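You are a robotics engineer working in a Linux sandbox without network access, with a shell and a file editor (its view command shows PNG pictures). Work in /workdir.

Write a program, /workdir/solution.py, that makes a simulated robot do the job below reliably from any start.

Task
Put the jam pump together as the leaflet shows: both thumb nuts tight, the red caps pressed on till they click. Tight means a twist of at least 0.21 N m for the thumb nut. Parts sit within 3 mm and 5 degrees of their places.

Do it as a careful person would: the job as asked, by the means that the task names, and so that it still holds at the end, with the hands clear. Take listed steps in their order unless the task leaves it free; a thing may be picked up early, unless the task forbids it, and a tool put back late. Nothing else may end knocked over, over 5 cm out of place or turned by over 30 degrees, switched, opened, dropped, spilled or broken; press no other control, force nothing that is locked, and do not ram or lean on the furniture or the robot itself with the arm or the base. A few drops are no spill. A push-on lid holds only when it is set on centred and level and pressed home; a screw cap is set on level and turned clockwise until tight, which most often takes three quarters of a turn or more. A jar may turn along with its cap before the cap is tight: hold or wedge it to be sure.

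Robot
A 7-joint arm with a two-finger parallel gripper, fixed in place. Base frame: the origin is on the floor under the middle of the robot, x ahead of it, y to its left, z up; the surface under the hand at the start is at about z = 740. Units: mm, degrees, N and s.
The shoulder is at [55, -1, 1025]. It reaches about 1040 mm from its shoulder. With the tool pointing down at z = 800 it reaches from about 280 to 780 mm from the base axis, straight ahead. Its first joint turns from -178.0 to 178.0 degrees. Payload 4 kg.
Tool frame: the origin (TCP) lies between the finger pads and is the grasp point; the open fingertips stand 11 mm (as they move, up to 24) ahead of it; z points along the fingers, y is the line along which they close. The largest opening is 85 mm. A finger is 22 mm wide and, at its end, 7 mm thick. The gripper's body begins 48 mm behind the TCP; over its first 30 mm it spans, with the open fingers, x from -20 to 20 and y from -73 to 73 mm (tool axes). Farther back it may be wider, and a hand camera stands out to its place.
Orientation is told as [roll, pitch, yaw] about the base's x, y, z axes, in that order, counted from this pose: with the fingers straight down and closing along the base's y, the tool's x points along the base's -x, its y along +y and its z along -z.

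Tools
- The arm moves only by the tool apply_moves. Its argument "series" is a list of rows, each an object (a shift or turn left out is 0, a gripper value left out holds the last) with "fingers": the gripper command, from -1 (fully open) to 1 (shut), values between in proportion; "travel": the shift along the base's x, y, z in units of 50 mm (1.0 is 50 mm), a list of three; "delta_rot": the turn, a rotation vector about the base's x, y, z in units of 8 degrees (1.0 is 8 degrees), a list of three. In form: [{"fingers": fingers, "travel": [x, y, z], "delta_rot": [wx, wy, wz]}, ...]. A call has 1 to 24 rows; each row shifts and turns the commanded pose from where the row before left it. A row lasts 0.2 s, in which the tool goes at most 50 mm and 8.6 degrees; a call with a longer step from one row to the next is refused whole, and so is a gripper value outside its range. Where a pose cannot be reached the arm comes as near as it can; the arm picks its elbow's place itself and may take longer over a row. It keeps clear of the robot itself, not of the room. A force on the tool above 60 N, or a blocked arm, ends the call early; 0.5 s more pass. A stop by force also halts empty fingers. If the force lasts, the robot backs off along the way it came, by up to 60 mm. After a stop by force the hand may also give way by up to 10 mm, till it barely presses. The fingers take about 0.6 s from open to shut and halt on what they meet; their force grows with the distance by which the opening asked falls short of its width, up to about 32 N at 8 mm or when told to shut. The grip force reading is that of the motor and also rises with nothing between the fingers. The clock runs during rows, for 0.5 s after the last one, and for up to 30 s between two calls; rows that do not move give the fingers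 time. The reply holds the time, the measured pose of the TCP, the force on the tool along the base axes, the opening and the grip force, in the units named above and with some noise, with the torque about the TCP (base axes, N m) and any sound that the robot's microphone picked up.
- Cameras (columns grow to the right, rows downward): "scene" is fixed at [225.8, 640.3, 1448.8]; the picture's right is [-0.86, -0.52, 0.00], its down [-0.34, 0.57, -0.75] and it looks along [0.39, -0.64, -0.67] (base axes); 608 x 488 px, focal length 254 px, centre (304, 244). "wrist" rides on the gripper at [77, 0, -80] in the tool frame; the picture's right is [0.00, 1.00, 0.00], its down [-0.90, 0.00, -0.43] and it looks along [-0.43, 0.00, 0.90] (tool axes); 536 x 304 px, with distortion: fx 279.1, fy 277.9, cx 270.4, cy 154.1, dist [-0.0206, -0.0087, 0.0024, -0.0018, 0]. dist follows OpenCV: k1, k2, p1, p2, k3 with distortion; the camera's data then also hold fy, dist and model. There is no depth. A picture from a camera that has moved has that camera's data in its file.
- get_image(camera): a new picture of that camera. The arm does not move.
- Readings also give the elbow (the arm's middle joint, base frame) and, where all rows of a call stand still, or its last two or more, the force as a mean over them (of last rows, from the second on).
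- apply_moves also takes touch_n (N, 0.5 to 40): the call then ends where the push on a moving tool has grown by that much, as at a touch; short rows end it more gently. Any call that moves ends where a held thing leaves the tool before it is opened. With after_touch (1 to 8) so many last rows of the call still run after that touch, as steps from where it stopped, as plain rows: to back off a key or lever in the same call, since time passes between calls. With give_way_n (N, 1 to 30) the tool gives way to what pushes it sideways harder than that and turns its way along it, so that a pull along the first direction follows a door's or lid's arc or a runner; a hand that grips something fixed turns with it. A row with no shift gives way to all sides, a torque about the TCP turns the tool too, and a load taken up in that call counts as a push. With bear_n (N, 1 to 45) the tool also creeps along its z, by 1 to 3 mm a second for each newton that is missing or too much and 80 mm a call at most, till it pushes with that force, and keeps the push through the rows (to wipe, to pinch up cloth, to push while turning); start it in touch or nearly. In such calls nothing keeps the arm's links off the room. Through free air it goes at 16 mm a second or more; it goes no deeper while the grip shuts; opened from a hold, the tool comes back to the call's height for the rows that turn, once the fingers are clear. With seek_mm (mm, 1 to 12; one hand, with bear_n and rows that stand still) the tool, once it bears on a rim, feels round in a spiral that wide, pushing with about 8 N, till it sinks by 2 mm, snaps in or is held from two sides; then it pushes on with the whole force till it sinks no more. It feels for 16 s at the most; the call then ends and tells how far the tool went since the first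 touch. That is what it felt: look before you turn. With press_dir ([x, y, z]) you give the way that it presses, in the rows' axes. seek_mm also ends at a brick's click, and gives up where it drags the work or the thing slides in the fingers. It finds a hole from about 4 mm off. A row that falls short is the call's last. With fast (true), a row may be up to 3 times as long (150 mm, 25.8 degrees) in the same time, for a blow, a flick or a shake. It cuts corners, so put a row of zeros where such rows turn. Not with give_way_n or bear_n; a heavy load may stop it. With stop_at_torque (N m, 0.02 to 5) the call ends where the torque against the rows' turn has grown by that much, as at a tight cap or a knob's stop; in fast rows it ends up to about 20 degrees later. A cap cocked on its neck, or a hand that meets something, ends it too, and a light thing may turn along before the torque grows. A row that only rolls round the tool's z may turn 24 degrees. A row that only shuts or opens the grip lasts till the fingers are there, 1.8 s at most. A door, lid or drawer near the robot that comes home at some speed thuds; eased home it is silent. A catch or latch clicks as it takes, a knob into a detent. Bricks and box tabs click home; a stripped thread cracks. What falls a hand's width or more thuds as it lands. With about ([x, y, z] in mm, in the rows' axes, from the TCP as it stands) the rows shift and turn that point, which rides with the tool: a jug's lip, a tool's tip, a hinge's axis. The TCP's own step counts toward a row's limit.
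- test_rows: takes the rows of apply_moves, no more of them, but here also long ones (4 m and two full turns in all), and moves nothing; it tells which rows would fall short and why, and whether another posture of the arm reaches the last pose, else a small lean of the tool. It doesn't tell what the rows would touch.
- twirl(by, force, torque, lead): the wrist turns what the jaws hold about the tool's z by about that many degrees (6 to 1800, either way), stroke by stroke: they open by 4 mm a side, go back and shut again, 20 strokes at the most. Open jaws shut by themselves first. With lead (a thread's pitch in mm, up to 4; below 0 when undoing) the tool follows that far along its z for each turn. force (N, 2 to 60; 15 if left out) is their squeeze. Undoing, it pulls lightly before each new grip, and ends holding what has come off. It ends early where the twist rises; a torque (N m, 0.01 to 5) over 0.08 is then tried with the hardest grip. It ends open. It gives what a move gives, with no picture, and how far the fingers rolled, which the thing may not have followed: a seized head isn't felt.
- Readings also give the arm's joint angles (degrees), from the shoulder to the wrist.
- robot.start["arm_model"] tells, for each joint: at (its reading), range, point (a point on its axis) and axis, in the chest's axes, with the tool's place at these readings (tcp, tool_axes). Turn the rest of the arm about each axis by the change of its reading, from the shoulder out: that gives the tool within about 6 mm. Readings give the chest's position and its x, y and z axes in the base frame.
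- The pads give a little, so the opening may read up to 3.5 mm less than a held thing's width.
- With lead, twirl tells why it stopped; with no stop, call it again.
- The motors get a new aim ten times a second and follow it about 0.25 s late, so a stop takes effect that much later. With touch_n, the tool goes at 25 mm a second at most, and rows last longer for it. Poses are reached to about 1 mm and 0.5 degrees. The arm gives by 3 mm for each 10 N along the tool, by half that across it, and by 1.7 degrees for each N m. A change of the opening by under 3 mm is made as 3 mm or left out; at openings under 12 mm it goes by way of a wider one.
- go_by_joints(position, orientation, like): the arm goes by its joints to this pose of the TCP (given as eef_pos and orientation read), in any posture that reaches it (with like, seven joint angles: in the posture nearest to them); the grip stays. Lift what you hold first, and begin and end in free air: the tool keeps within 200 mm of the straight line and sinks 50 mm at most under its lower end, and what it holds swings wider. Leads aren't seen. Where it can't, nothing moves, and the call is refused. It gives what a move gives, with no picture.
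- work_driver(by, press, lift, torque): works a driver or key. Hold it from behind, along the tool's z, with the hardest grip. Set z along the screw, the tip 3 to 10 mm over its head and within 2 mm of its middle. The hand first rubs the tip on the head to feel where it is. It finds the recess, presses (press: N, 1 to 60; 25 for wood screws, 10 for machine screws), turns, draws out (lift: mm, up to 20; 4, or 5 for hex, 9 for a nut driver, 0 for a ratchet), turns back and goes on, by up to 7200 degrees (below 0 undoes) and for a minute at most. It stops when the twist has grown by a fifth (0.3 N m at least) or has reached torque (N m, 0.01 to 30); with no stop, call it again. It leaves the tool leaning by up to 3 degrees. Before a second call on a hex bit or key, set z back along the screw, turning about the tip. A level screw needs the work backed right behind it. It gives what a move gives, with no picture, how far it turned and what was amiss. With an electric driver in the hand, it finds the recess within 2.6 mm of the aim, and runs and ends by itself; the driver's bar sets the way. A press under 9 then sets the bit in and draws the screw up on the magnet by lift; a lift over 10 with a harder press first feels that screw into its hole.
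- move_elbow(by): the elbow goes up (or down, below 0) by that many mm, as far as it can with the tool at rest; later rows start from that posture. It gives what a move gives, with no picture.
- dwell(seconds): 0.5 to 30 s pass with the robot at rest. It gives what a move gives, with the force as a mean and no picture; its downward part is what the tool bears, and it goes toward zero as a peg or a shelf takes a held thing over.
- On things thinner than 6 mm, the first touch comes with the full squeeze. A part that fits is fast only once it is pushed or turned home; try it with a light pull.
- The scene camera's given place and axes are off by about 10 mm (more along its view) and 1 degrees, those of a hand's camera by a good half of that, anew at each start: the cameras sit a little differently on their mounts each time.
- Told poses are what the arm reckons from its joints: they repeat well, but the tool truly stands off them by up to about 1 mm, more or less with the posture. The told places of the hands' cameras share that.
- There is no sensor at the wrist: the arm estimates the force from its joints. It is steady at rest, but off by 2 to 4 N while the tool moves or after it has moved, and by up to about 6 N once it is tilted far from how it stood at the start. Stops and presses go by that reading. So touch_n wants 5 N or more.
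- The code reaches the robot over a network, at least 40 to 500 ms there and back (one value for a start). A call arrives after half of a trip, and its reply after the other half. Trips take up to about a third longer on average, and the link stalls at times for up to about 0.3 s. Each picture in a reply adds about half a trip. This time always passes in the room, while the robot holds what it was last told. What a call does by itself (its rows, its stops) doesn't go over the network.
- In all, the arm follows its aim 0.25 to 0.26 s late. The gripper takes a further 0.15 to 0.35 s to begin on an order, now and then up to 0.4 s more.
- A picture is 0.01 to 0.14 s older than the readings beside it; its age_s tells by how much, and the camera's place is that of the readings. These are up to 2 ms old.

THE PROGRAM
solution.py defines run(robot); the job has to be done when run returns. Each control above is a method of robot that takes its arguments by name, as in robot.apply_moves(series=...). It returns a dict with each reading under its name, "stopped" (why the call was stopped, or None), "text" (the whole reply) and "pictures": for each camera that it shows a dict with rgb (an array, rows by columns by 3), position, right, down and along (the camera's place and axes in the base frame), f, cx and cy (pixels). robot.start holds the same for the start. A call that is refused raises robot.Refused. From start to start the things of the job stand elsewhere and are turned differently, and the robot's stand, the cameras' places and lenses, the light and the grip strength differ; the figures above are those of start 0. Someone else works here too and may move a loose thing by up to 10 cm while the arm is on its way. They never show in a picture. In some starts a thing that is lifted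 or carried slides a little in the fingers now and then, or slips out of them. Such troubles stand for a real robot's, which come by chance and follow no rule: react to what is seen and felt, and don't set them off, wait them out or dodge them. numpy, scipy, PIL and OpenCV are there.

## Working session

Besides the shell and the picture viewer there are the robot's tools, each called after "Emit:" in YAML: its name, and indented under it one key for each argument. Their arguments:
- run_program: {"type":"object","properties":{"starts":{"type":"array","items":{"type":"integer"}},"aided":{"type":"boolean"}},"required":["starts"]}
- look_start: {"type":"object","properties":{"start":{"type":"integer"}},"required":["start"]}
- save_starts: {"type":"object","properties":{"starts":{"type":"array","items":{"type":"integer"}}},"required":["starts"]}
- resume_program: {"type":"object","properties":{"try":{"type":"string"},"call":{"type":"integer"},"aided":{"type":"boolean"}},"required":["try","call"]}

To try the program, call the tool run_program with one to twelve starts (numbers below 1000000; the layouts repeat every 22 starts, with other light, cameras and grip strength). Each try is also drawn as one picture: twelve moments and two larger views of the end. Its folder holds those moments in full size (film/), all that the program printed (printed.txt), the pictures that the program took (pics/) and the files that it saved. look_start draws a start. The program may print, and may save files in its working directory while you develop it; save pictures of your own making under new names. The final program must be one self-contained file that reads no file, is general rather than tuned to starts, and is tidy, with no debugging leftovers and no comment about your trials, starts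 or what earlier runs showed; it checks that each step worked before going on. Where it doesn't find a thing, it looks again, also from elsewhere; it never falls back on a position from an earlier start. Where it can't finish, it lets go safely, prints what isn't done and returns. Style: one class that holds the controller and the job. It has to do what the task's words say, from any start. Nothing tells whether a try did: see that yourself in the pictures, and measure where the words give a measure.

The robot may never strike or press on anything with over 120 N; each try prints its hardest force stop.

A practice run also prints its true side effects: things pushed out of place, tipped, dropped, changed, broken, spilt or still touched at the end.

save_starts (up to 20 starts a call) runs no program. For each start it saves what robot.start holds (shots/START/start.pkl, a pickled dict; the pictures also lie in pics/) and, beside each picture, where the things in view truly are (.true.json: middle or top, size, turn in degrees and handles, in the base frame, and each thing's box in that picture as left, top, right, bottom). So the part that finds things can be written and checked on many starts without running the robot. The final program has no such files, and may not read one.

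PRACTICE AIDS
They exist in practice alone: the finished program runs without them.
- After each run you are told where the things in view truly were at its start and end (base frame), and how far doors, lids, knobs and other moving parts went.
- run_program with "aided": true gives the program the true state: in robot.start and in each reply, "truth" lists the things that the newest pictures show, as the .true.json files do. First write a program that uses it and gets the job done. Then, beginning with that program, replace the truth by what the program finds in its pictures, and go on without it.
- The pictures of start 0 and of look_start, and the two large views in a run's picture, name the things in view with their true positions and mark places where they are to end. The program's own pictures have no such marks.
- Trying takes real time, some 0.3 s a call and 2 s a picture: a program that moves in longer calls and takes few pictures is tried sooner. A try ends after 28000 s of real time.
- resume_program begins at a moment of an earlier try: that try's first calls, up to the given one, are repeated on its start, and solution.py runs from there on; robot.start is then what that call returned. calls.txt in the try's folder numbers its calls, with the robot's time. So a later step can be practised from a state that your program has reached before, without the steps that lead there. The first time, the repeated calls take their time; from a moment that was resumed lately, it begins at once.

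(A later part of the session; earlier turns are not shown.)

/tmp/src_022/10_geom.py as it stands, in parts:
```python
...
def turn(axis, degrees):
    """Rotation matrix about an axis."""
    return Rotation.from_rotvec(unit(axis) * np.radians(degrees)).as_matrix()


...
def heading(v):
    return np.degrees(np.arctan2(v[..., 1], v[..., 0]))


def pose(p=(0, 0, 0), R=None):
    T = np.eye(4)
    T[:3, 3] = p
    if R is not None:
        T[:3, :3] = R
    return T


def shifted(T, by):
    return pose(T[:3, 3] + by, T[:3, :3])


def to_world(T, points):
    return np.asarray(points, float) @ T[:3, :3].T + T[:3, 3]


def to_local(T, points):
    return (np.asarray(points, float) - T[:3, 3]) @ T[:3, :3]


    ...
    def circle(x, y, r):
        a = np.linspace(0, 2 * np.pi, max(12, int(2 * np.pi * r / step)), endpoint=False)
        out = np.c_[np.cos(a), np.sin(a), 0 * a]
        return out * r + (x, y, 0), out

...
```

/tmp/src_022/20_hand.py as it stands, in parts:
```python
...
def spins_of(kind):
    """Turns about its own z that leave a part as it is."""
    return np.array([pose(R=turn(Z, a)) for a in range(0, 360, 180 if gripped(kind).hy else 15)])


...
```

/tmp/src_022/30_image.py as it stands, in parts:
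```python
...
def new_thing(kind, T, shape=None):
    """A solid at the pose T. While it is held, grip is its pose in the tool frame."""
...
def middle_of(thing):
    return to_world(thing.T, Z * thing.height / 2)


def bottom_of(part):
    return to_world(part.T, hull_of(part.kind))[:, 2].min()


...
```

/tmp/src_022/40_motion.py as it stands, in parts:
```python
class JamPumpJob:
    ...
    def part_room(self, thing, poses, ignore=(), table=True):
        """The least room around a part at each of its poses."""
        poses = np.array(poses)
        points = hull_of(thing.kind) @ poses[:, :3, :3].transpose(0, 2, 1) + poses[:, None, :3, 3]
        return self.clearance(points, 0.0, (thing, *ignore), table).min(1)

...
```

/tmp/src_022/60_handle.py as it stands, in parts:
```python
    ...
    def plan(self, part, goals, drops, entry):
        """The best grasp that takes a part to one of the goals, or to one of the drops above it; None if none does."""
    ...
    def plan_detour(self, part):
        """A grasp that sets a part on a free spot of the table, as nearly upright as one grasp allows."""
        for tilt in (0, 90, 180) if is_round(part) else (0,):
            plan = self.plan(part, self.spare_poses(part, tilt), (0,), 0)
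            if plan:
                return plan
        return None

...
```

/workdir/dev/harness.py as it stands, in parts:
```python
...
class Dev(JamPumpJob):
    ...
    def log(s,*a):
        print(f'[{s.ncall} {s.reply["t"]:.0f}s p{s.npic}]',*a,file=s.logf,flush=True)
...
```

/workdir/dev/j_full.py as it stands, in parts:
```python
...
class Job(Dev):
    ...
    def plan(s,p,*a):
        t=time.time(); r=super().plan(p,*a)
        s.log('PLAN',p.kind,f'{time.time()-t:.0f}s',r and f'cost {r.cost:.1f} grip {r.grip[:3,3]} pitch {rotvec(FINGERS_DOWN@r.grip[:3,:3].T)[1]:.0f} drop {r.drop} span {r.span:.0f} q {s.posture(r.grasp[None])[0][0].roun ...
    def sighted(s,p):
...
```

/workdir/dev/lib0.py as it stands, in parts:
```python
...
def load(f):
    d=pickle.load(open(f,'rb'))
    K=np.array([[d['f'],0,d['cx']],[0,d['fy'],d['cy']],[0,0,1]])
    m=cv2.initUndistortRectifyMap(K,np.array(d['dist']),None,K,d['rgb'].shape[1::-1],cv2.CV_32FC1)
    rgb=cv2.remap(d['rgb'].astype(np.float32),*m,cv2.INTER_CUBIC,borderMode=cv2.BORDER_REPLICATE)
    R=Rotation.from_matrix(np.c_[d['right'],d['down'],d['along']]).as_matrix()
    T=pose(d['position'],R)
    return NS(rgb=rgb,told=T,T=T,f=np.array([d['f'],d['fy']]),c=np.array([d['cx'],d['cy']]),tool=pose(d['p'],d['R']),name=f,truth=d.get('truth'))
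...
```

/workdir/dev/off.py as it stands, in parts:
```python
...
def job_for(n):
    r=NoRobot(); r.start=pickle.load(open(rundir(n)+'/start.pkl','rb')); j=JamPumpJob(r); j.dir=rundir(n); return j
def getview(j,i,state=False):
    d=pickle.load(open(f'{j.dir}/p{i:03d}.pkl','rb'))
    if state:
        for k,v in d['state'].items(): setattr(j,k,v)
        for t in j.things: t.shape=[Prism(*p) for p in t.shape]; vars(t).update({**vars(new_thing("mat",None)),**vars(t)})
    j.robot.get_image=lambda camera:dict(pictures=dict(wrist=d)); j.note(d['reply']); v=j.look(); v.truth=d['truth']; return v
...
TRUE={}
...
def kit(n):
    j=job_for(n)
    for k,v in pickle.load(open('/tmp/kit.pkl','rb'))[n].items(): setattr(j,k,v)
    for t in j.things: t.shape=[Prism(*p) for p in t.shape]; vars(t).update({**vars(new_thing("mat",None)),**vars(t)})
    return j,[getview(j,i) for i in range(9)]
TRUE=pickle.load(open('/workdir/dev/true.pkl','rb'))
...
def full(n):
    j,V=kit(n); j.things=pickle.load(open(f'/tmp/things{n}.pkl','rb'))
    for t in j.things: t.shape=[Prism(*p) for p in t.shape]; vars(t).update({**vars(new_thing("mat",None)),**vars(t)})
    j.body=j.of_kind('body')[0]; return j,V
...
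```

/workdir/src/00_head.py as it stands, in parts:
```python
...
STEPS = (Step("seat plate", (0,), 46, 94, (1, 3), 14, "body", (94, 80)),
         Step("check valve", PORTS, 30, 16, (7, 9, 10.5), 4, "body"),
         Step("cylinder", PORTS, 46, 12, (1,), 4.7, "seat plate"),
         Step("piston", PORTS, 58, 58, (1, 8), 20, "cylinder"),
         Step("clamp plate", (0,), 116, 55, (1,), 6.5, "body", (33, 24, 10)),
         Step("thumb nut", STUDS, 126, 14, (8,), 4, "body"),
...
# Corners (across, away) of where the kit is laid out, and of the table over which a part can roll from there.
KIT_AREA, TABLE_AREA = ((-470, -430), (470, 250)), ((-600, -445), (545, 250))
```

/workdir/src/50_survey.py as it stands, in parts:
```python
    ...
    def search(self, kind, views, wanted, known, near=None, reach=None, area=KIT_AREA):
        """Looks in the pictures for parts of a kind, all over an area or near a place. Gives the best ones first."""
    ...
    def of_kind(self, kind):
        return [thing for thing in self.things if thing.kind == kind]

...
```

```bash
cd /workdir; for f in runs/01[6-9]_*/log.txt runs/02*/log.txt; do grep -n -E "TROUBLE the part slipped|INSPECT False" $f | while read l; do n=$(echo "$l" | cut -d: -f1); s=$(grep -n SURVEY $f | cut -d: -f1); [ "$n" -gt "${s:-0}" ] && echo "${f:5:12} $(tail -n +$n $f | grep -m1 -E " search" | sed 's/\[[^]]*\]//g; s/  */ /g; s/ h[-0-9.]*//g' | cut -c1-200)"; done; done
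```

```text
016_start2/l  search cylinde ax0.0 q0.60L | cylinde ax0.0 q-0.12L | cylinde ax0.0 q-0.14L
016_start21/  search clamp p ax9.7 q0.13f | clamp p ax92.9 q0.04f | clamp p ax0.0 q-0.14L | clamp p ax0.0 q-0.14L
016_start21/  search clamp p ax10.9 q0.33f | clamp p ax0.0 q-0.14L | clamp p ax0.0 q-0.14L | clamp p ax90.0 q-0.14L
016_start21/  search clamp p ax5.3 q0.07f | clamp p ax90.0 q-0.04L | clamp p ax11.0 q-0.04f | clamp p ax90.0 q-0.13L
016_start4/l  search cylinde ax90.0 q0.27L | cylinde ax90.0 q-0.02L | cylinde ax90.0 q-0.02L | cylinde ax0.0 q-0.11L
016_start4/l  search cylinde ax96.9 q0.33f | cylinde ax95.4 q0.09f | cylinde ax0.0 q-0.06L | cylinde ax0.0 q-0.07L
016_start4/l  search cylinde ax90.0 q-0.08L
016_start4/l  search cylinde ax84.5 q0.17f | cylinde ax48.5 q0.12f | cylinde ax90.0 q0.01L | cylinde ax90.0 q-0.07L
016_start4/l  search cylinde ax56.5 q0.04f
016_start4/l  search piston ax96.0 q-0.11L | piston ax29.8 q-0.12f | piston ax96.0 q-0.12L | piston ax0.0 q-0.14L
016_start4/l  search piston ax0.0 q-0.02L | piston ax96.0 q-0.04L | piston ax96.0 q-0.05L | piston ax0.0 q-0.05L
017_start4/l  search piston ax43.7 q0.02f | piston ax0.0 q0.01L | piston ax96.0 q0.01L | piston ax0.0 q-0.06L
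017_start4/l  search piston ax30.0 q0.01f | piston ax0.0 q-0.05L
017_start4/l  search piston ax96.0 q-0.10L | piston ax0.0 q-0.19L
017_start4/l  search piston ax31.1 q0.01f | piston ax96.0 q-0.02L | piston ax96.0 q-0.02L | piston ax17.8 q-0.11f
017_start4/l 
018_start33/  search rod cap ax0.0 q0.66L
018_start5/l  search cylinde ax0.0 q0.65L | cylinde ax0.0 q-0.11L | cylinde ax0.0 q-0.14L
018_start5/l  search cylinde ax90.0 q0.46L | cylinde ax90.0 q0.10L | cylinde ax90.0 q-0.01L | cylinde ax0.0 q-0.09L
019_start28/  search piston ax0.0 q0.12L | piston ax17.5 q-0.17f
019_start30/  search cylinde ax0.0 q0.49L | cylinde ax0.0 q-0.14L | cylinde ax0.0 q-0.14L
019_start30/  search cylinde ax90.0 q0.34L | cylinde ax90.0 q0.14L | cylinde ax90.0 q-0.03L | cylinde ax0.0 q-0.09L
019_start30/  search 
019_start30/  search yoke ba ax4.9 q0.53f | yoke ba ax0.0 q-0.14L
019_start31/  search piston ax0.0 q0.04L
019_start31/  search piston ax0.0 q0.05L | piston ax34.9 q-0.12f | piston ax0.0 q-0.14L | piston ax0.0 q-0.14L
019_start31/  search piston ax20.4 q0.08f | piston ax0.0 q-0.02L | piston ax96.0 q-0.13L | piston ax0.0 q-0.14L
019_start31/  search piston ax0.0 q0.03L | piston ax88.5 q-0.02f | piston ax96.0 q-0.04L | piston ax8.3 q-0.14f
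019_start31/ 
019_start35/  search cylinde ax0.0 q0.65L | cylinde ax0.0 q-0.10L | cylinde ax0.0 q-0.13L
019_start36/  search clamp p ax90.0 q-0.04L | clamp p ax90.0 q-0.06L | clamp p ax97.6 q-0.09f | clamp p ax20.9 q-0.10f
019_start36/  search clamp p ax90.0 q-0.13L
019_start36/  search clamp p ax99.3 q-0.03f | clamp p ax100.3 q-0.10f | clamp p ax0.0 q-0.14L | clamp p ax0.0 q-0.14L
019_start37/  search check v ax180.0 q0.39L
019_start37/  search cylinde ax0.0 q0.70L | cylinde ax0.0 q-0.12L | cylinde ax0.0 q-0.14L
019_start38/  search cylinde ax91.3 q0.28f | cylinde ax90.0 q0.16L | cylinde ax96.5 q0.12f | cylinde ax0.0 q-0.03L
019_start43/  search thumb n ax0.0 q0.51L
020_start36/  search piston ax105.9 q0.15f | piston ax107.0 q0.01f | piston ax0.0 q0.00L | piston ax0.0 q-0.04L
020_start36/  search clamp p ax86.5 q-0.00f | clamp p ax90.0 q-0.01L | clamp p ax90.0 q-0.05L | clamp p ax6.7 q-0.09f
020_start36/  search clamp p ax90.0 q-0.13L
020_start36/ 
020_start46/  search cylinde ax0.0 q0.58L | cylinde ax0.0 q-0.07L | cylinde ax0.0 q-0.14L
020_start62/  search cylinde ax0.0 q0.55L | cylinde ax0.0 q-0.14L | cylinde ax0.0 q-0.14L
021_start31/  search seat pl ax13.7 q-0.08f | seat pl ax20.0 q-0.20f | seat pl ax93.1 q-0.21f
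022_start101  search cylinde ax0.0 q0.51L | cylinde ax0.0 q-0.13L | cylinde ax0.0 q-0.14L
022_start102  search check v ax76.7 q0.26f
022_start104  search cylinde ax90.0 q0.28L | cylinde ax81.8 q0.13f | cylinde ax83.6 q0.08f | cylinde ax0.0 q-0.04L
022_start106  search clamp p ax0.0 q0.57L | clamp p ax0.0 q0.03L | clamp p ax0.0 q-0.14L
022_start107  search check v ax90.0 q0.27L | check v ax90.0 q-0.06L
022_start107  search rod cap ax90.0 q-0.47L
022_start107  search rod cap ax0.0 q0.33L
022_start109  search thumb n ax0.0 q0.59L
022_start110  search 
022_start111  search cylinde ax0.0 q0.63L | cylinde ax0.0 q-0.14L | cylinde ax0.0 q-0.17L
```

```bash
cd /workdir; sed -i 's/((-470, -430), (470, 250)), ((-600, -445), (545, 250))/((-470, -425), (470, 250)), ((-600, -425), (545, 250))/' src/00_head.py; dev/build.sh j_full; rm -rf /tmp/src_023; cp -r src /tmp/src_023
cat > /tmp/q.py <<'E'
exec(open('/workdir/dev/off.py').read())
import collections
D=collections.defaultdict(list)
for n in range(22):
    seat=[t for t in TRUE[n] if t[0]=='seat plate'][0]
    j,_=job_for(n),None
    for k,v in pickle.load(open('/tmp/kit.pkl','rb'))[n].items(): setattr(j,k,v)
    for name,c,yaw,tilt in TRUE[n]:
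        D[name].append(to_local(j.station,c).round().astype(int).tolist())
for k,v in D.items():
    v=np.array(v); print(k,len(v),v.min(0),v.max(0))
pickle.dump(dict(D),open('/tmp/places.pkl','wb'))
im=np.full((800,1200,3),255,np.uint8)
col={'check valve':(0,140,255),'cylinder':(90,90,90),'rod cap':(0,0,255),'thumb nut':(0,200,200),'yoke bar':(0,0,0),'clamp plate':(200,0,200),'seat plate':(255,0,0),'piston':(0,160,0)}
for k,c in col.items():
    for p in D[k]: cv2.circle(im,(p[0]+600,300-p[1]),9 if k=='yoke bar' else 5,c,-1)
cv2.rectangle(im,(600-134,400-40),(600+134,400+40),(0,0,0),1); cv2.line(im,(0,743),(1130,743),(0,0,0)); cv2.line(im,(1130,0),(1130,743),(0,0,0))
cv2.imwrite('/tmp/a.png',im)
E
python3 /tmp/q.py
```

```text
1860 solution.py
check valve 66 [-397 -308   10] [ 84 171  23]
clamp plate 22 [-24  81  17] [35 96 20]
cylinder 66 [-414 -323   16] [ 35 148  42]
piston 66 [-336  -75   60] [-180   19   63]
rod cap 66 [-168 -352    6] [399 136  14]
seat plate 22 [-24  -6  17] [30 15 20]
thumb nut 34 [ -59 -349    8] [394 128  17]
yoke bar 22 [ 205 -292    4] [428 127  12]
parts board 4 [248 -72   2] [264 -58   3]
peg board 9 [-270 -140   10] [-239  -48   13]
orange plug 3 [-460 -111    6] [-458 -110    7]
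plate rest 7 [-18  38   5] [ 4 50  7]
green plug 2 [-459  -29    6] [-458  -27    7]
```

View /tmp/a.png

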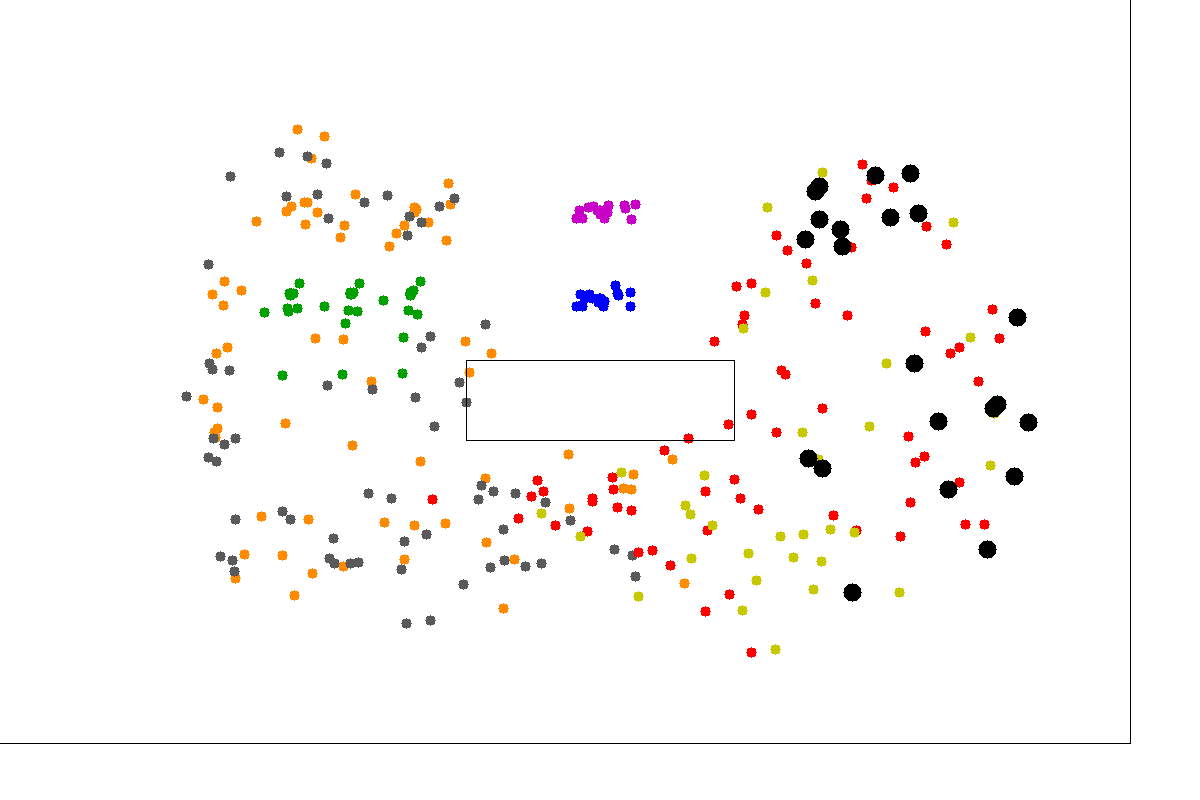

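```bash
cd /workdir; cat > dev/mc.py <<'E'
exec(open('/workdir/dev/off.py').read())
D=pickle.load(open('/tmp/places.pkl','rb'))
rng=np.random.default_rng(int(sys.argv[1])); t0=time.time()
while time.time()-t0<float(sys.argv[2]):
    s=rng.integers(100,112); j=job_for(f'022_start{s}')
    step=STEPS[rng.choice([1,2,3,5,6,6,6,7])]; kind=step.kind
    n=int(re.search(r'p(\d+)\] ATTEMPT '+kind,open(j.dir+'/log.txt').read()+'p100] ATTEMPT '+kind)[1]); getview(j,n,True); j.held=None
    j.body=j.of_kind('body')[0]
    for _ in range(6):
        p=np.array(D[kind][rng.integers(len(D[kind]))],float); p[:2]+=rng.normal(0,60 if kind=='piston' else 25,2); p[2]=0
        tilt=0 if kind=='yoke bar' else 96 if kind=='piston' else rng.choice([0,0,90,180])
        part=new_thing(kind,pose(R=turn(Z,rng.uniform(0,360))@turn(Y,tilt)))
        part.T[:3,3]=to_world(j.station,p)-np.r_[middle_of(part)[:2],bottom_of(part)]
        if j.part_room(part,[part.T],table=False)[0]<0:
            part.T=shifted(part.T,Z*6.05)
            if not 0<=j.part_room(part,[part.T],table=False)[0]<0.2: continue
        j.things.append(part); t=time.time()
        slot=j.body.T@pose((step.places[0],0,step.z))
        r='direct' if j.plan(part,slot@spins_of(kind),step.drops,step.entry) else 'detour' if j.plan_detour(part) else 'NONE'
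        print(s,kind.replace(' ','_'),tilt,r,p.round()[:2],'r',round(norm((middle_of(part)-j.shoulder)[:2])),'yaw',round(heading(part.T[:3,2 if tilt%180 else 0]@j.station[:3,:3])),f'{time.time()-t:.0f}s',flush=True)
        j.things.pop()
E
OMP_NUM_THREADS=1 nohup nice -n 19 python3 dev/mc.py 1 1800 > /tmp/mc1.txt 2>&1 &
sleep 20; cat /tmp/mc1.txt
```

```text
105 yoke_bar 0 direct [223.  76.] r 763 yaw -158 0s
105 yoke_bar 0 direct [ 408. -117.] r 711 yaw -123 0s
105 yoke_bar 0 direct [ 190. -162.] r 538 yaw -161 0s
105 yoke_bar 0 direct [ 339. -128.] r 656 yaw 163 0s
105 yoke_bar 0 direct [213.  81.] r 763 yaw -169 0s
105 thumb_nut 180 detour [ 153. -308.] r 398 yaw 105 0s
105 thumb_nut 0 direct [ 198. -252.] r 470 yaw 132 0s
105 thumb_nut 90 detour [361.  14.] r 780 yaw 60 0s
105 thumb_nut 90 direct [ 172. -251.] r 455 yaw -176 0s
100 cylinder 0 direct [-192. -294.] r 399 yaw 31 0s
100 cylinder 0 direct [-382.  130.] r 845 yaw 20 0s
109 thumb_nut 90 NONE [228. 150.] r 798 yaw 61 2s
109 thumb_nut 180 detour [ 145. -264.] r 379 yaw -2 0s
109 thumb_nut 180 detour [  -3. -326.] r 289 yaw -68 0s
109 thumb_nut 180 detour [  96. -225.] r 401 yaw 24 0s
109 thumb_nut 90 detour [   2. -230.] r 385 yaw 92 3s
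109 thumb_nut 0 direct [ 116. -270.] r 364 yaw -42 0s
109 thumb_nut 90 direct [ 307. -308.] r 434 yaw 42 0s
109 thumb_nut 90 direct [ 192. -319.] r 353 yaw -74 0s
109 thumb_nut 0 direct [164. -88.] r 552 yaw -178 1s
109 thumb_nut 0 direct [ 179. -354.] r 316 yaw -19 0s
109 thumb_nut 0 direct [ 112. -243.] r 388 yaw -31 0s
109 thumb_nut 0 direct [239. 166.] r 816 yaw -9 2s
103 yoke_bar 0 direct [ 399. -101.] r 724 yaw -119 0s
103 yoke_bar 0 direct [ 370. -118.] r 693 yaw -142 0s
103 yoke_bar 0 direct [176.  65.] r 747 yaw 126 0s
103 yoke_bar 0 direct [316. 145.] r 878 yaw -153 0s
100 rod_cap 180 detour [ -78. -183.] r 421 yaw 47 0s
100 rod_cap 0 direct [250.  57.] r 640 yaw -92 0s
100 rod_cap 180 detour [ 242. -259.] r 337 yaw 69 0s
100 rod_cap 0 direct [163.  21.] r 590 yaw -161 0s
100 rod_cap 180 detour [152. -92.] r 476 yaw 128 0s
100 rod_cap 180 detour [  -6. -240.] r 342 yaw -176 0s
104 check_valve 0 direct [-160.   23.] r 624 yaw 136 1s
104 check_valve 0 direct [-361.   78.] r 763 yaw 117 2s
```

Emit:
run_program:
  starts: [112,113,114,115,116,117,118,119,120,121,132,133]

```text
start 112: the program ran to its end; ended at 1355 s after 734 calls; force stops 0; side effects: none; picture: runs/023_start112/film.png
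truly, at the start (base frame, mm): seat plate middle [680.0, 21.0, 759.0], turned -95.0 degrees; clamp plate middle [767.0, 13.0, 759.0], turned -95.0 degrees; yoke bar middle [552.0, -338.0, 751.0], turned -102.0 degrees; check valve middle [520.0, 32.0, 754.0], turned -83.0 degrees; cylinder middle [531.0, 376.0, 775.0], turned 38.0 degrees; piston middle [682.0, 308.0, 802.0], turned -89.0 degrees; check valve middle [420.0, 319.0, 754.0], turned 35.0 degrees; cylinder middle [413.0, 243.0, 775.0], turned 96.0 degrees; piston middle [683.0, 248.0, 802.0], turned -89.0 degrees; check valve middle [765.0, 184.0, 754.0], turned 67.0 degrees; cylinder middle [390.0, 138.0, 775.0], turned -18.0 degrees; piston middle [684.0, 188.0, 802.0], turned -89.0 degrees; rod cap middle [642.0, -324.0, 754.0], turned -15.0 degrees; rod cap middle [658.0, -143.0, 748.0], turned 68.0 degrees; thumb nut middle [766.0, -166.0, 750.0], turned -19.0 degrees; thumb nut middle [444.0, -229.0, 750.0], turned 177.0 degrees
truly, at the end (base frame, mm): seat plate middle [576.0, -1.0, 791.0], turned -90.0 degrees; clamp plate middle [574.0, -1.0, 861.0], turned -90.0 degrees; yoke bar middle [576.0, -1.0, 896.0], turned -90.0 degrees; cylinder middle [575.0, -51.0, 821.0], turned -36.0 degrees; cylinder middle [575.0, -1.0, 821.0], turned 68.0 degrees; cylinder middle [576.0, 49.0, 821.0], turned -32.0 degrees; rod cap middle [575.0, 0.0, 911.0], turned 16.0 degrees; rod cap middle [575.0, 49.0, 911.0], turned 173.0 degrees; rod cap middle [574.0, -51.0, 911.0], turned -73.0 degrees; thumb nut middle [575.0, -98.0, 876.0], turned -49.0 degrees; thumb nut middle [575.0, 98.0, 876.0], turned 177.0 degrees; plate rest middle [724.0, 17.0, 747.0], turned -95.0 degrees; parts board middle [604.0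, -251.0, 743.0], turned -91.0 degrees; leaflet middle [924.0, 0.0, 873.0], turned -90.0 degrees; peg board middle [617.0, 246.0, 752.0], turned -89.0 degrees
clamp plate: the part does not go in
The jam pump is together, the nuts are tight and the caps have clicked.
real 2084 cpu 118 pics 148 {'go_by_joints': 26, 'apply_moves': 1560, 'get_image': 176} 16:33:54

start 113: the program ran to its end; ended at 263 s after 140 calls; force stops 0; side effects: none; picture: runs/023_start113/film.png
truly, at the start (base frame, mm): seat plate middle [438.0, -515.0, 759.0], turned -134.0 degrees; clamp plate middle [502.0, -575.0, 759.0], turned -134.0 degrees; yoke bar middle [-8.0, -611.0, 746.0], turned 127.0 degrees; check valve middle [622.0, -152.0, 754.0], turned 124.0 degrees; cylinder middle [678.0, -415.0, 775.0], turned -75.0 degrees; piston middle [665.0, -298.0, 802.0], turned -135.0 degrees; check valve middle [278.0, -451.0, 751.0], turned 114.0 degrees; cylinder middle [382.0, -302.0, 758.0], turned -126.0 degrees; piston middle [623.0, -340.0, 802.0], turned -135.0 degrees; check valve middle [702.0, -266.0, 754.0], turned 126.0 degrees; cylinder middle [540.0, -289.0, 781.0], turned 62.0 degrees; piston middle [580.0, -383.0, 802.0], turned -135.0 degrees; rod cap middle [420.0, -253.0, 748.0], turned -150.0 degrees; rod cap middle [326.0, -773.0, 748.0], turned -91.0 degrees; rod cap middle [86.0, -371.0, 748.0], turned 42.0 degrees; thumb nut middle [162.0, -614.0, 756.0], turned 135.0 degrees
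truly, at the end (base frame, mm): seat plate middle [371.0, -443.0, 791.0], turned -135.0 degrees; clamp plate middle [502.0, -575.0, 759.0], turned -134.0 degrees; yoke bar middle [-8.0, -611.0, 746.0], turned 127.0 degrees; check valve middle [629.0, -75.0, 752.0], turned 176.0 degrees; cylinder middle [678.0, -415.0, 775.0], turned -75.0 degrees; piston middle [665.0, -298.0, 802.0], turned -135.0 degrees; check valve middle [407.0, -407.0, 784.0], turned -48.0 degrees; cylinder middle [382.0, -302.0, 758.0], turned -126.0 degrees; piston middle [623.0, -340.0, 802.0], turned -135.0 degrees; check valve middle [702.0, -266.0, 754.0], turned 126.0 degrees; cylinder middle [540.0, -289.0, 781.0], turned 62.0 degrees; piston middle [580.0, -383.0, 802.0], turned -135.0 degrees; rod cap middle [420.0, -253.0, 748.0], turned -150.0 degrees; rod cap middle [326.0, -773.0, 748.0], turned -91.0 degrees; thumb nut middle [162.0, -614.0, 756.0], turned 135.0 degrees; thumb nut middle [290.0, -621.0, 756.0], turned 177.0 degrees
Stopped: no check valve can be found. Not done: check valve, check valve, cylinder, cylinder, cylinder, piston, piston, piston, clamp plate, thumb nut, thumb nut, yoke bar, rod cap, rod cap, rod cap.
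real 569 cpu 70 pics 57 {'go_by_joints': 3, 'apply_moves': 220, 'get_image': 73} 16:34:56

start 114: the program ran to its end; ended at 1229 s after 689 calls; force stops 0; side effects: none; picture: runs/023_start114/film.png
truly, at the start (base frame, mm): seat plate middle [619.0, 69.0, 759.0], turned -88.0 degrees; clamp plate middle [707.0, 72.0, 759.0], turned -88.0 degrees; yoke bar middle [711.0, -268.0, 750.0], turned 0.0 degrees; check valve middle [699.0, 306.0, 754.0], turned -4.0 degrees; cylinder middle [702.0, 230.0, 775.0], turned 151.0 degrees; piston middle [631.0, 360.0, 802.0], turned -90.0 degrees; check valve middle [351.0, 339.0, 754.0], turned -102.0 degrees; cylinder middle [542.0, 191.0, 778.0], turned -115.0 degrees; piston middle [631.0, 300.0, 802.0], turned -90.0 degrees; check valve middle [788.0, 327.0, 754.0], turned 110.0 degrees; cylinder middle [304.0, 220.0, 775.0], turned -69.0 degrees; piston middle [631.0, 240.0, 802.0], turned -90.0 degrees; rod cap middle [550.0, -135.0, 754.0], turned -10.0 degrees; rod cap middle [313.0, -55.0, 748.0], turned 158.0 degrees; rod cap middle [600.0, -92.0, 748.0], turned 128.0 degrees; thumb nut middle [411.0, 109.0, 750.0], turned 150.0 degrees
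truly, at the end (base frame, mm): seat plate middle [525.0, 49.0, 791.0], turned -90.0 degrees; clamp plate middle [525.0, 50.0, 861.0], turned -90.0 degrees; yoke bar middle [527.0, 50.0, 896.0], turned 90.0 degrees; cylinder middle [526.0, 48.0, 821.0], turned -163.0 degrees; cylinder middle [526.0, 0.0, 821.0], turned -61.0 degrees; cylinder middle [525.0, 100.0, 821.0], turned -85.0 degrees; rod cap middle [525.0, 1.0, 911.0], turned 6.0 degrees; rod cap middle [526.0, 100.0, 912.0], turned -171.0 degrees; rod cap middle [526.0, 49.0, 912.0], turned 143.0 degrees; thumb nut middle [525.0, 148.0, 876.0], turned 108.0 degrees; thumb nut middle [525.0, -48.0, 876.0], turned -44.0 degrees; plate rest middle [663.0, 71.0, 747.0], turned -88.0 degrees; parts board middle [591.0, -207.0, 743.0], turned -96.0 degrees; leaflet middle [874.0, 50.0, 873.0], turned -90.0 degrees; peg board middle [565.0, 300.0, 752.0], turned -90.0 degrees
rod cap: the part is no longer where it was
The jam pump is together, the nuts are tight and the caps have clicked.
real 1971 cpu 142 pics 146 {'go_by_joints': 18, 'apply_moves': 1387, 'get_image': 165} 16:34:24

start 115: the program ran to its end; ended at 1459 s after 728 calls; force stops 0; side effects: none; picture: runs/023_start115/film.png
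truly, at the start (base frame, mm): seat plate middle [668.0, -76.0, 759.0], turned -90.0 degrees; clamp plate middle [756.0, -76.0, 759.0], turned -90.0 degrees; yoke bar middle [486.0, -449.0, 749.0], turned -133.0 degrees; check valve middle [449.0, 86.0, 754.0], turned 161.0 degrees; cylinder middle [411.0, -41.0, 775.0], turned -68.0 degrees; piston middle [681.0, 210.0, 802.0], turned -90.0 degrees; check valve middle [767.0, 87.0, 754.0], turned 123.0 degrees; cylinder middle [403.0, 266.0, 775.0], turned 94.0 degrees; piston middle [681.0, 150.0, 802.0], turned -90.0 degrees; check valve middle [753.0, 244.0, 754.0], turned 116.0 degrees; cylinder middle [481.0, -15.0, 775.0], turned 176.0 degrees; piston middle [681.0, 90.0, 802.0], turned -90.0 degrees; rod cap middle [627.0, -460.0, 748.0], turned 63.0 degrees; rod cap middle [740.0, -275.0, 748.0], turned 111.0 degrees; rod cap middle [473.0, -92.0, 748.0], turned -65.0 degrees; thumb nut middle [417.0, -191.0, 750.0], turned -10.0 degrees
truly, at the end (base frame, mm): seat plate middle [576.0, -100.0, 791.0], turned -90.0 degrees; clamp plate middle [575.0, -99.0, 861.0], turned -90.0 degrees; yoke bar middle [576.0, -99.0, 896.0], turned -89.0 degrees; cylinder middle [575.0, -99.0, 821.0], turned -68.0 degrees; cylinder middle [576.0, -150.0, 821.0], turned 36.0 degrees; cylinder middle [575.0, -49.0, 821.0], turned 177.0 degrees; rod cap middle [576.0, -150.0, 911.0], turned 91.0 degrees; rod cap middle [576.0, -99.0, 911.0], turned 128.0 degrees; rod cap middle [575.0, -49.0, 911.0], turned -56.0 degrees; thumb nut middle [575.0, -198.0, 876.0], turned -26.0 degrees; thumb nut middle [575.0, -2.0, 876.0], turned -31.0 degrees; plate rest middle [712.0, -76.0, 747.0], turned -90.0 degrees; parts board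 middle [594.0, -331.0, 743.0], turned -95.0 degrees; leaflet middle [915.0, -77.0, 873.0], turned -91.0 degrees; peg board middle [615.0, 150.0, 752.0], turned -90.0 degrees
check valve: the part is no longer where it was
The jam pump is together, the nuts are tight and the caps have clicked.
real 2090 cpu 113 pics 141 {'go_by_joints': 23, 'apply_moves': 1546, 'get_image': 185} 16:34:52

start 116: the program ran to its end; ended at 1234 s after 689 calls; force stops 0; side effects: none; picture: runs/023_start116/film.png
truly, at the start (base frame, mm): seat plate middle [557.0, -387.0, 759.0], turned -136.0 degrees; clamp plate middle [619.0, -450.0, 759.0], turned -136.0 degrees; yoke bar middle [193.0, -587.0, 746.0], turned -37.0 degrees; check valve middle [576.0, -1.0, 754.0], turned -84.0 degrees; cylinder middle [885.0, -118.0, 775.0], turned 16.0 degrees; piston middle [807.0, -156.0, 802.0], turned -135.0 degrees; check valve middle [538.0, -49.0, 754.0], turned 60.0 degrees; cylinder middle [659.0, 74.0, 775.0], turned -144.0 degrees; piston middle [764.0, -199.0, 802.0], turned -135.0 degrees; check valve middle [323.0, -230.0, 754.0], turned 113.0 degrees; cylinder middle [749.0, 17.0, 775.0], turned 106.0 degrees; piston middle [722.0, -241.0, 802.0], turned -135.0 degrees; rod cap middle [361.0, -338.0, 748.0], turned 145.0 degrees; rod cap middle [266.0, -383.0, 748.0], turned -157.0 degrees; thumb nut middle [336.0, -528.0, 756.0], turned 177.0 degrees; thumb nut middle [212.0, -247.0, 750.0], turned 19.0 degrees
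truly, at the end (base frame, mm): seat plate middle [513.0, -301.0, 791.0], turned -135.0 degrees; clamp plate middle [514.0, -301.0, 861.0], turned -135.0 degrees; yoke bar middle [514.0, -301.0, 896.0], turned 45.0 degrees; cylinder middle [478.0, -337.0, 821.0], turned -74.0 degrees; cylinder middle [548.0, -266.0, 821.0], turned -174.0 degrees; cylinder middle [515.0, -301.0, 821.0], turned 31.0 degrees; rod cap middle [549.0, -266.0, 911.0], turned 160.0 degrees; rod cap middle [478.0, -336.0, 911.0], turned -31.0 degrees; rod cap middle [514.0, -301.0, 911.0], turned -128.0 degrees; thumb nut middle [443.0, -370.0, 876.0], turned 164.0 degrees; thumb nut middle [582.0, -231.0, 876.0], turned 37.0 degrees; plate rest middle [588.0, -419.0, 747.0], turned -136.0 degrees; parts board middle [369.0, -504.0, 743.0], turned -132.0 degrees; leaflet middle [759.0, -547.0, 873.0], turned -135.0 degrees; peg board middle [718.0, -152.0, 752.0], turned -135.0 degrees
thumb nut: the part slipped out of the fingers
The jam pump is together, the nuts are tight and the caps have clicked.
real 1935 cpu 111 pics 151 {'go_by_joints': 9, 'apply_moves': 1427, 'get_image': 174} 16:34:54

start 117: the program ran to its end; ended at 1551 s after 873 calls; force stops 0; side effects: none; picture: runs/023_start117/film.png
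truly, at the start (base frame, mm): seat plate middle [560.0, -396.0, 759.0], turned -131.0 degrees; clamp plate middle [626.0, -454.0, 759.0], turned -131.0 degrees; yoke bar middle [163.0, -378.0, 746.0], turned -125.0 degrees; check valve middle [401.0, -306.0, 754.0], turned 83.0 degrees; cylinder middle [723.0, -34.0, 775.0], turned -5.0 degrees; piston middle [771.0, -192.0, 802.0], turned -135.0 degrees; check valve middle [810.0, -267.0, 754.0], turned 14.0 degrees; cylinder middle [549.0, -32.0, 775.0], turned 0.0 degrees; piston middle [729.0, -234.0, 802.0], turned -135.0 degrees; check valve middle [702.0, -196.0, 760.0], turned -32.0 degrees; cylinder middle [454.0, -176.0, 775.0], turned -143.0 degrees; piston middle [687.0, -277.0, 802.0], turned -135.0 degrees; rod cap middle [388.0, -371.0, 754.0], turned 14.0 degrees; thumb nut middle [155.0, -565.0, 750.0], turned -33.0 degrees; thumb nut middle [373.0, -257.0, 750.0], turned 133.0 degrees; peg board middle [682.0, -188.0, 752.0], turned -135.0 degrees
truly, at the end (base frame, mm): seat plate middle [478.0, -336.0, 791.0], turned -135.0 degrees; clamp plate middle [477.0, -336.0, 861.0], turned -135.0 degrees; yoke bar middle [478.0, -336.0, 896.0], turned -135.0 degrees; cylinder middle [442.0, -371.0, 821.0], turned -50.0 degrees; cylinder middle [479.0, -336.0, 821.0], turned -45.0 degrees; cylinder middle [513.0, -301.0, 821.0], turned -158.0 degrees; rod cap middle [513.0, -301.0, 911.0], turned 19.0 degrees; rod cap middle [442.0, -372.0, 911.0], turned 14.0 degrees; rod cap middle [478.0, -336.0, 911.0], turned -84.0 degrees; thumb nut middle [408.0, -405.0, 876.0], turned -47.0 degrees; thumb nut middle [547.0, -267.0, 876.0], turned 122.0 degrees; plate rest middle [593.0, -425.0, 747.0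], turned -131.0 degrees; parts board middle [352.0, -537.0, 743.0], turned -122.0 degrees; leaflet middle [724.0, -583.0, 873.0], turned -135.0 degrees; peg board middle [682.0, -187.0, 752.0], turned -135.0 degrees
yoke bar: the part is no longer where it was
The jam pump is together, the nuts are tight and the caps have clicked.
real 2410 cpu 130 pics 142 {'go_by_joints': 24, 'apply_moves': 1853, 'get_image': 165} 16:33:54

start 118: the program ran to its end; ended at 1205 s after 636 calls; force stops 0; side effects: none; picture: runs/023_start118/film.png
truly, at the start (base frame, mm): seat plate middle [618.0, -351.0, 759.0], turned -90.0 degrees; clamp plate middle [706.0, -352.0, 759.0], turned -90.0 degrees; yoke bar middle [679.0, -589.0, 751.0], turned -26.0 degrees; check valve middle [720.0, -198.0, 754.0], turned 36.0 degrees; cylinder middle [366.0, -78.0, 775.0], turned -45.0 degrees; piston middle [631.0, -40.0, 802.0], turned -90.0 degrees; check valve middle [722.0, -55.0, 754.0], turned 46.0 degrees; cylinder middle [375.0, -362.0, 775.0], turned -115.0 degrees; piston middle [631.0, -100.0, 802.0], turned -90.0 degrees; check valve middle [552.0, -218.0, 760.0], turned 130.0 degrees; cylinder middle [358.0, -274.0, 775.0], turned 164.0 degrees; piston middle [631.0, -160.0, 802.0], turned -90.0 degrees; rod cap middle [433.0, -292.0, 748.0], turned -96.0 degrees; rod cap middle [396.0, -456.0, 748.0], turned -19.0 degrees; rod cap middle [332.0, -478.0, 748.0], turned -28.0 degrees; thumb nut middle [336.0, -562.0, 750.0], turned -58.0 degrees
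truly, at the end (base frame, mm): seat plate middle [525.0, -350.0, 791.0], turned -90.0 degrees; clamp plate middle [526.0, -351.0, 861.0], turned -90.0 degrees; yoke bar middle [526.0, -351.0, 896.0], turned -90.0 degrees; cylinder middle [526.0, -402.0, 821.0], turned -15.0 degrees; cylinder middle [525.0, -301.0, 821.0], turned -86.0 degrees; cylinder middle [525.0, -351.0, 821.0], turned -165.0 degrees; rod cap middle [526.0, -301.0, 911.0], turned -100.0 degrees; rod cap middle [525.0, -351.0, 911.0], turned -4.0 degrees; rod cap middle [526.0, -402.0, 911.0], turned 61.0 degrees; thumb nut middle [525.0, -252.0, 876.0], turned -64.0 degrees; thumb nut middle [525.0, -448.0, 876.0], turned 152.0 degrees; plate rest middle [662.0, -352.0, 747.0], turned -90.0 degrees; parts board middle [567.0, -597.0, 743.0], turned -89.0 degrees; leaflet middle [864.0, -378.0, 873.0], turned -88.0 degrees; peg board middle [565.0, -100.0, 752.0], turned -90.0 degrees
The jam pump is together, the nuts are tight and the caps have clicked.
real 1822 cpu 108 pics 138 {'go_by_joints': 13, 'apply_moves': 1317, 'get_image': 176} 16:34:55

start 119: the program ran to its end; ended at 1076 s after 647 calls; force stops 0; side effects: none; picture: runs/023_start119/film.png
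truly, at the start (base frame, mm): seat plate middle [631.0, 132.0, 759.0], turned -94.0 degrees; clamp plate middle [719.0, 125.0, 759.0], turned -94.0 degrees; yoke bar middle [705.0, -70.0, 750.0], turned 140.0 degrees; check valve middle [383.0, 265.0, 754.0], turned -134.0 degrees; cylinder middle [719.0, 311.0, 775.0], turned -70.0 degrees; piston middle [617.0, 452.0, 802.0], turned -93.0 degrees; check valve middle [436.0, 127.0, 754.0], turned 110.0 degrees; cylinder middle [729.0, 463.0, 775.0], turned 96.0 degrees; piston middle [614.0, 392.0, 802.0], turned -93.0 degrees; check valve middle [480.0, 398.0, 763.0], turned -70.0 degrees; cylinder middle [391.0, 324.0, 775.0], turned -59.0 degrees; piston middle [611.0, 332.0, 802.0], turned -93.0 degrees; rod cap middle [609.0, -98.0, 754.0], turned -21.0 degrees; rod cap middle [393.0, 163.0, 748.0], turned -78.0 degrees; rod cap middle [510.0, -1.0, 748.0], turned -130.0 degrees; thumb nut middle [390.0, -53.0, 750.0], turned 72.0 degrees
truly, at the end (base frame, mm): seat plate middle [525.0, 150.0, 791.0], turned -90.0 degrees; clamp plate middle [526.0, 150.0, 861.0], turned -90.0 degrees; yoke bar middle [526.0, 151.0, 896.0], turned 90.0 degrees; cylinder middle [525.0, 150.0, 821.0], turned -56.0 degrees; cylinder middle [526.0, 100.0, 821.0], turned 139.0 degrees; cylinder middle [525.0, 200.0, 821.0], turned -74.0 degrees; rod cap middle [526.0, 100.0, 911.0], turned -6.0 degrees; rod cap middle [526.0, 200.0, 911.0], turned -78.0 degrees; rod cap middle [525.0, 150.0, 911.0], turned -99.0 degrees; thumb nut middle [525.0, 52.0, 876.0], turned -14.0 degrees; thumb nut middle [525.0, 248.0, 876.0], turned 57.0 degrees; plate rest middle [675.0, 129.0, 747.0], turned -94.0 degrees; parts board middle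 [565.0, -100.0, 743.0], turned -90.0 degrees; leaflet middle [874.0, 150.0, 873.0], turned -90.0 degrees; peg board middle [548.0, 395.0, 752.0], turned -93.0 degrees
The jam pump is together, the nuts are tight and the caps have clicked.
real 1704 cpu 112 pics 138 {'go_by_joints': 27, 'apply_moves': 1190, 'get_image': 153} 16:33:54

start 120: the program ran to its end; ended at 1763 s after 937 calls; force stops 0; side effects: wj barrel1 on the floor; picture: runs/023_start120/film.png
truly, at the start (base frame, mm): seat plate middle [398.0, -565.0, 759.0], turned -139.0 degrees; clamp plate middle [455.0, -631.0, 759.0], turned -139.0 degrees; yoke bar middle [-10.0, -717.0, 746.0], turned -108.0 degrees; check valve middle [712.0, -444.0, 754.0], turned -127.0 degrees; cylinder middle [398.0, -185.0, 775.0], turned 127.0 degrees; piston middle [630.0, -333.0, 802.0], turned -135.0 degrees; check valve middle [469.0, -94.0, 754.0], turned -19.0 degrees; cylinder middle [430.0, -382.0, 781.0], turned 131.0 degrees; piston middle [588.0, -376.0, 802.0], turned -135.0 degrees; check valve middle [559.0, -482.0, 754.0], turned -50.0 degrees; cylinder middle [361.0, -333.0, 775.0], turned -59.0 degrees; piston middle [545.0, -418.0, 802.0], turned -135.0 degrees; rod cap middle [273.0, -402.0, 748.0], turned 124.0 degrees; rod cap middle [318.0, -830.0, 748.0], turned -170.0 degrees; rod cap middle [237.0, -422.0, 748.0], turned 174.0 degrees; thumb nut middle [141.0, -590.0, 756.0], turned 82.0 degrees
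truly, at the end (base frame, mm): seat plate middle [336.0, -476.0, 791.0], turned -135.0 degrees; clamp plate middle [336.0, -477.0, 861.0], turned -135.0 degrees; yoke bar middle [336.0, -478.0, 896.0], turned -135.0 degrees; cylinder middle [300.0, -513.0, 821.0], turned 96.0 degrees; cylinder middle [372.0, -441.0, 821.0], turned -30.0 degrees; rod cap middle [372.0, -441.0, 911.0], turned 155.0 degrees; rod cap middle [301.0, -513.0, 911.0], turned -143.0 degrees; rod cap middle [336.0, -478.0, 911.0], turned -173.0 degrees; thumb nut middle [405.0, -408.0, 876.0], turned 70.0 degrees; thumb nut middle [266.0, -547.0, 876.0], turned -79.0 degrees; plate rest middle [426.0, -598.0, 747.0], turned -139.0 degrees; parts board middle [190.0, -663.0, 743.0], turned -140.0 degrees; leaflet middle [582.0, -724.0, 873.0], turned -135.0 degrees; peg board middle [541.0, -329.0, 752.0], turned -135.0 degrees
piston: nothing is felt where it should be
piston: the part slipped out of the fingers
clamp plate: the part does not go in
clamp plate: the part slipped out of the fingers
clamp plate: the fingers met something on their way in
clamp plate: the part slipped out of the fingers
clamp plate: the arm stopped on its way: stopped in row 1: the held thing left the tool; the commanded pose is now the measured one
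The jam pump is together, the nuts are tight and the caps have clicked.
real 2984 cpu 279 pics 201 {'go_by_joints': 25, 'apply_moves': 2214, 'get_image': 220} 16:34:22

start 121: the program ran to its end; ended at 1315 s after 711 calls; force stops 0; side effects: none; picture: runs/023_start121/film.png
truly, at the start (base frame, mm): seat plate middle [478.0, -478.0, 759.0], turned -135.0 degrees; clamp plate middle [540.0, -540.0, 759.0], turned -135.0 degrees; yoke bar middle [201.0, -515.0, 749.0], turned 33.0 degrees; check valve middle [528.0, -116.0, 754.0], turned -150.0 degrees; cylinder middle [564.0, -27.0, 775.0], turned -25.0 degrees; piston middle [701.0, -262.0, 802.0], turned -135.0 degrees; check valve middle [652.0, -108.0, 754.0], turned 52.0 degrees; cylinder middle [808.0, -355.0, 775.0], turned 84.0 degrees; piston middle [658.0, -305.0, 802.0], turned -135.0 degrees; check valve middle [432.0, -270.0, 754.0], turned 25.0 degrees; cylinder middle [484.0, -189.0, 758.0], turned 37.0 degrees; piston middle [616.0, -347.0, 802.0], turned -135.0 degrees; rod cap middle [334.0, -353.0, 748.0], turned 25.0 degrees; rod cap middle [240.0, -339.0, 748.0], turned 175.0 degrees; rod cap middle [299.0, -556.0, 754.0], turned -44.0 degrees; thumb nut middle [356.0, -558.0, 750.0], turned -48.0 degrees
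truly, at the end (base frame, mm): seat plate middle [407.0, -406.0, 791.0], turned -135.0 degrees; clamp plate middle [407.0, -407.0, 861.0], turned -135.0 degrees; yoke bar middle [407.0, -407.0, 896.0], turned 46.0 degrees; cylinder middle [372.0, -442.0, 821.0], turned -39.0 degrees; cylinder middle [407.0, -406.0, 821.0], turned 129.0 degrees; cylinder middle [443.0, -370.0, 821.0], turned -84.0 degrees; rod cap middle [443.0, -371.0, 911.0], turned 40.0 degrees; rod cap middle [407.0, -406.0, 911.0], turned -170.0 degrees; rod cap middle [372.0, -442.0, 911.0], turned -34.0 degrees; thumb nut middle [476.0, -337.0, 876.0], turned -65.0 degrees; thumb nut middle [337.0, -476.0, 876.0], turned -15.0 degrees; plate rest middle [509.0, -509.0, 747.0], turned -135.0 degrees; parts board middle [263.0, -621.0, 743.0], turned -135.0 degrees; leaflet middle [653.0, -653.0, 873.0], turned -135.0 degrees; peg board middle [612.0, -258.0, 752.0], turned -135.0 degrees
The jam pump is together, the nuts are tight and the caps have clicked.
real 2014 cpu 122 pics 136 {'go_by_joints': 20, 'apply_moves': 1448, 'get_image': 172} 16:34:25

start 132: the program ran to its end; ended at 1075 s after 634 calls; force stops 0; side effects: none; picture: runs/023_start132/film.png
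truly, at the start (base frame, mm): seat plate middle [484.0, -472.0, 759.0], turned -138.0 degrees; clamp plate middle [543.0, -538.0, 759.0], turned -138.0 degrees; yoke bar middle [403.0, -713.0, 746.0], turned 35.0 degrees; check valve middle [755.0, -224.0, 754.0], turned 62.0 degrees; cylinder middle [752.0, -351.0, 775.0], turned -7.0 degrees; piston middle [701.0, -262.0, 802.0], turned -135.0 degrees; check valve middle [671.0, -407.0, 754.0], turned -43.0 degrees; cylinder middle [541.0, -102.0, 775.0], turned 49.0 degrees; piston middle [658.0, -305.0, 802.0], turned -135.0 degrees; check valve middle [484.0, -51.0, 754.0], turned 106.0 degrees; cylinder middle [504.0, -270.0, 775.0], turned -74.0 degrees; piston middle [616.0, -347.0, 802.0], turned -135.0 degrees; rod cap middle [381.0, -264.0, 748.0], turned -4.0 degrees; rod cap middle [343.0, -360.0, 748.0], turned -65.0 degrees; rod cap middle [299.0, -480.0, 754.0], turned 64.0 degrees; thumb nut middle [59.0, -482.0, 750.0], turned -23.0 degrees
truly, at the end (base frame, mm): seat plate middle [407.0, -407.0, 791.0], turned -135.0 degrees; clamp plate middle [407.0, -407.0, 861.0], turned -135.0 degrees; yoke bar middle [408.0, -408.0, 896.0], turned 45.0 degrees; cylinder middle [372.0, -442.0, 821.0], turned -95.0 degrees; cylinder middle [407.0, -407.0, 821.0], turned 20.0 degrees; cylinder middle [442.0, -372.0, 821.0], turned -103.0 degrees; rod cap middle [407.0, -407.0, 911.0], turned -19.0 degrees; rod cap middle [443.0, -372.0, 911.0], turned -64.0 degrees; rod cap middle [372.0, -443.0, 911.0], turned 95.0 degrees; thumb nut middle [337.0, -476.0, 876.0], turned -15.0 degrees; thumb nut middle [476.0, -337.0, 876.0], turned 77.0 degrees; plate rest middle [513.0, -505.0, 747.0], turned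 -138.0 degrees; parts board middle [258.0, -612.0, 743.0], turned -135.0 degrees; leaflet middle [653.0, -653.0, 873.0], turned -135.0 degrees; peg board middle [612.0, -258.0, 752.0], turned -135.0 degrees
The jam pump is together, the nuts are tight and the caps have clicked.
real 1813 cpu 146 pics 133 {'go_by_joints': 22, 'apply_moves': 1202, 'get_image': 153} 16:33:54

start 133: the program ran to its end; ended at 1333 s after 690 calls; force stops 0; side effects: none; picture: runs/023_start133/film.png
truly, at the start (base frame, mm): seat plate middle [676.0, -200.0, 759.0], turned -90.0 degrees; clamp plate middle [764.0, -200.0, 759.0], turned -90.0 degrees; yoke bar middle [799.0, -476.0, 750.0], turned 37.0 degrees; check valve middle [750.0, 94.0, 754.0], turned -101.0 degrees; cylinder middle [454.0, -171.0, 775.0], turned -155.0 degrees; piston middle [662.0, 135.0, 802.0], turned -84.0 degrees; check valve middle [451.0, -46.0, 754.0], turned -102.0 degrees; cylinder middle [758.0, -10.0, 775.0], turned -110.0 degrees; piston middle [668.0, 75.0, 802.0], turned -84.0 degrees; check valve middle [485.0, -232.0, 754.0], turned 147.0 degrees; cylinder middle [811.0, 73.0, 775.0], turned 77.0 degrees; piston middle [674.0, 16.0, 802.0], turned -84.0 degrees; rod cap middle [438.0, -501.0, 748.0], turned 43.0 degrees; rod cap middle [621.0, -551.0, 748.0], turned -135.0 degrees; rod cap middle [688.0, -337.0, 748.0], turned 0.0 degrees; thumb nut middle [394.0, -357.0, 750.0], turned -18.0 degrees
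truly, at the end (base frame, mm): seat plate middle [575.0, -199.0, 791.0], turned -90.0 degrees; clamp plate middle [576.0, -201.0, 861.0], turned -90.0 degrees; yoke bar middle [576.0, -201.0, 896.0], turned -89.0 degrees; cylinder middle [576.0, -149.0, 821.0], turned -156.0 degrees; cylinder middle [575.0, -199.0, 821.0], turned -96.0 degrees; cylinder middle [575.0, -250.0, 821.0], turned -13.0 degrees; rod cap middle [575.0, -200.0, 911.0], turned 73.0 degrees; rod cap middle [576.0, -250.0, 911.0], turned -118.0 degrees; rod cap middle [576.0, -150.0, 911.0], turned 15.0 degrees; thumb nut middle [575.0, -102.0, 876.0], turned -14.0 degrees; thumb nut middle [575.0, -298.0, 876.0], turned -38.0 degrees; plate rest middle [720.0, -200.0, 747.0], turned -90.0 degrees; parts board middle [663.0, -445.0, 743.0], turned -91.0 degrees; leaflet middle [924.0, -200.0, 873.0], turned -90.0 degrees
The jam pump is together, the nuts are tight and the caps have clicked.
real 1929 cpu 106 pics 133 {'go_by_joints': 18, 'apply_moves': 1416, 'get_image': 170} 16:34:25
```

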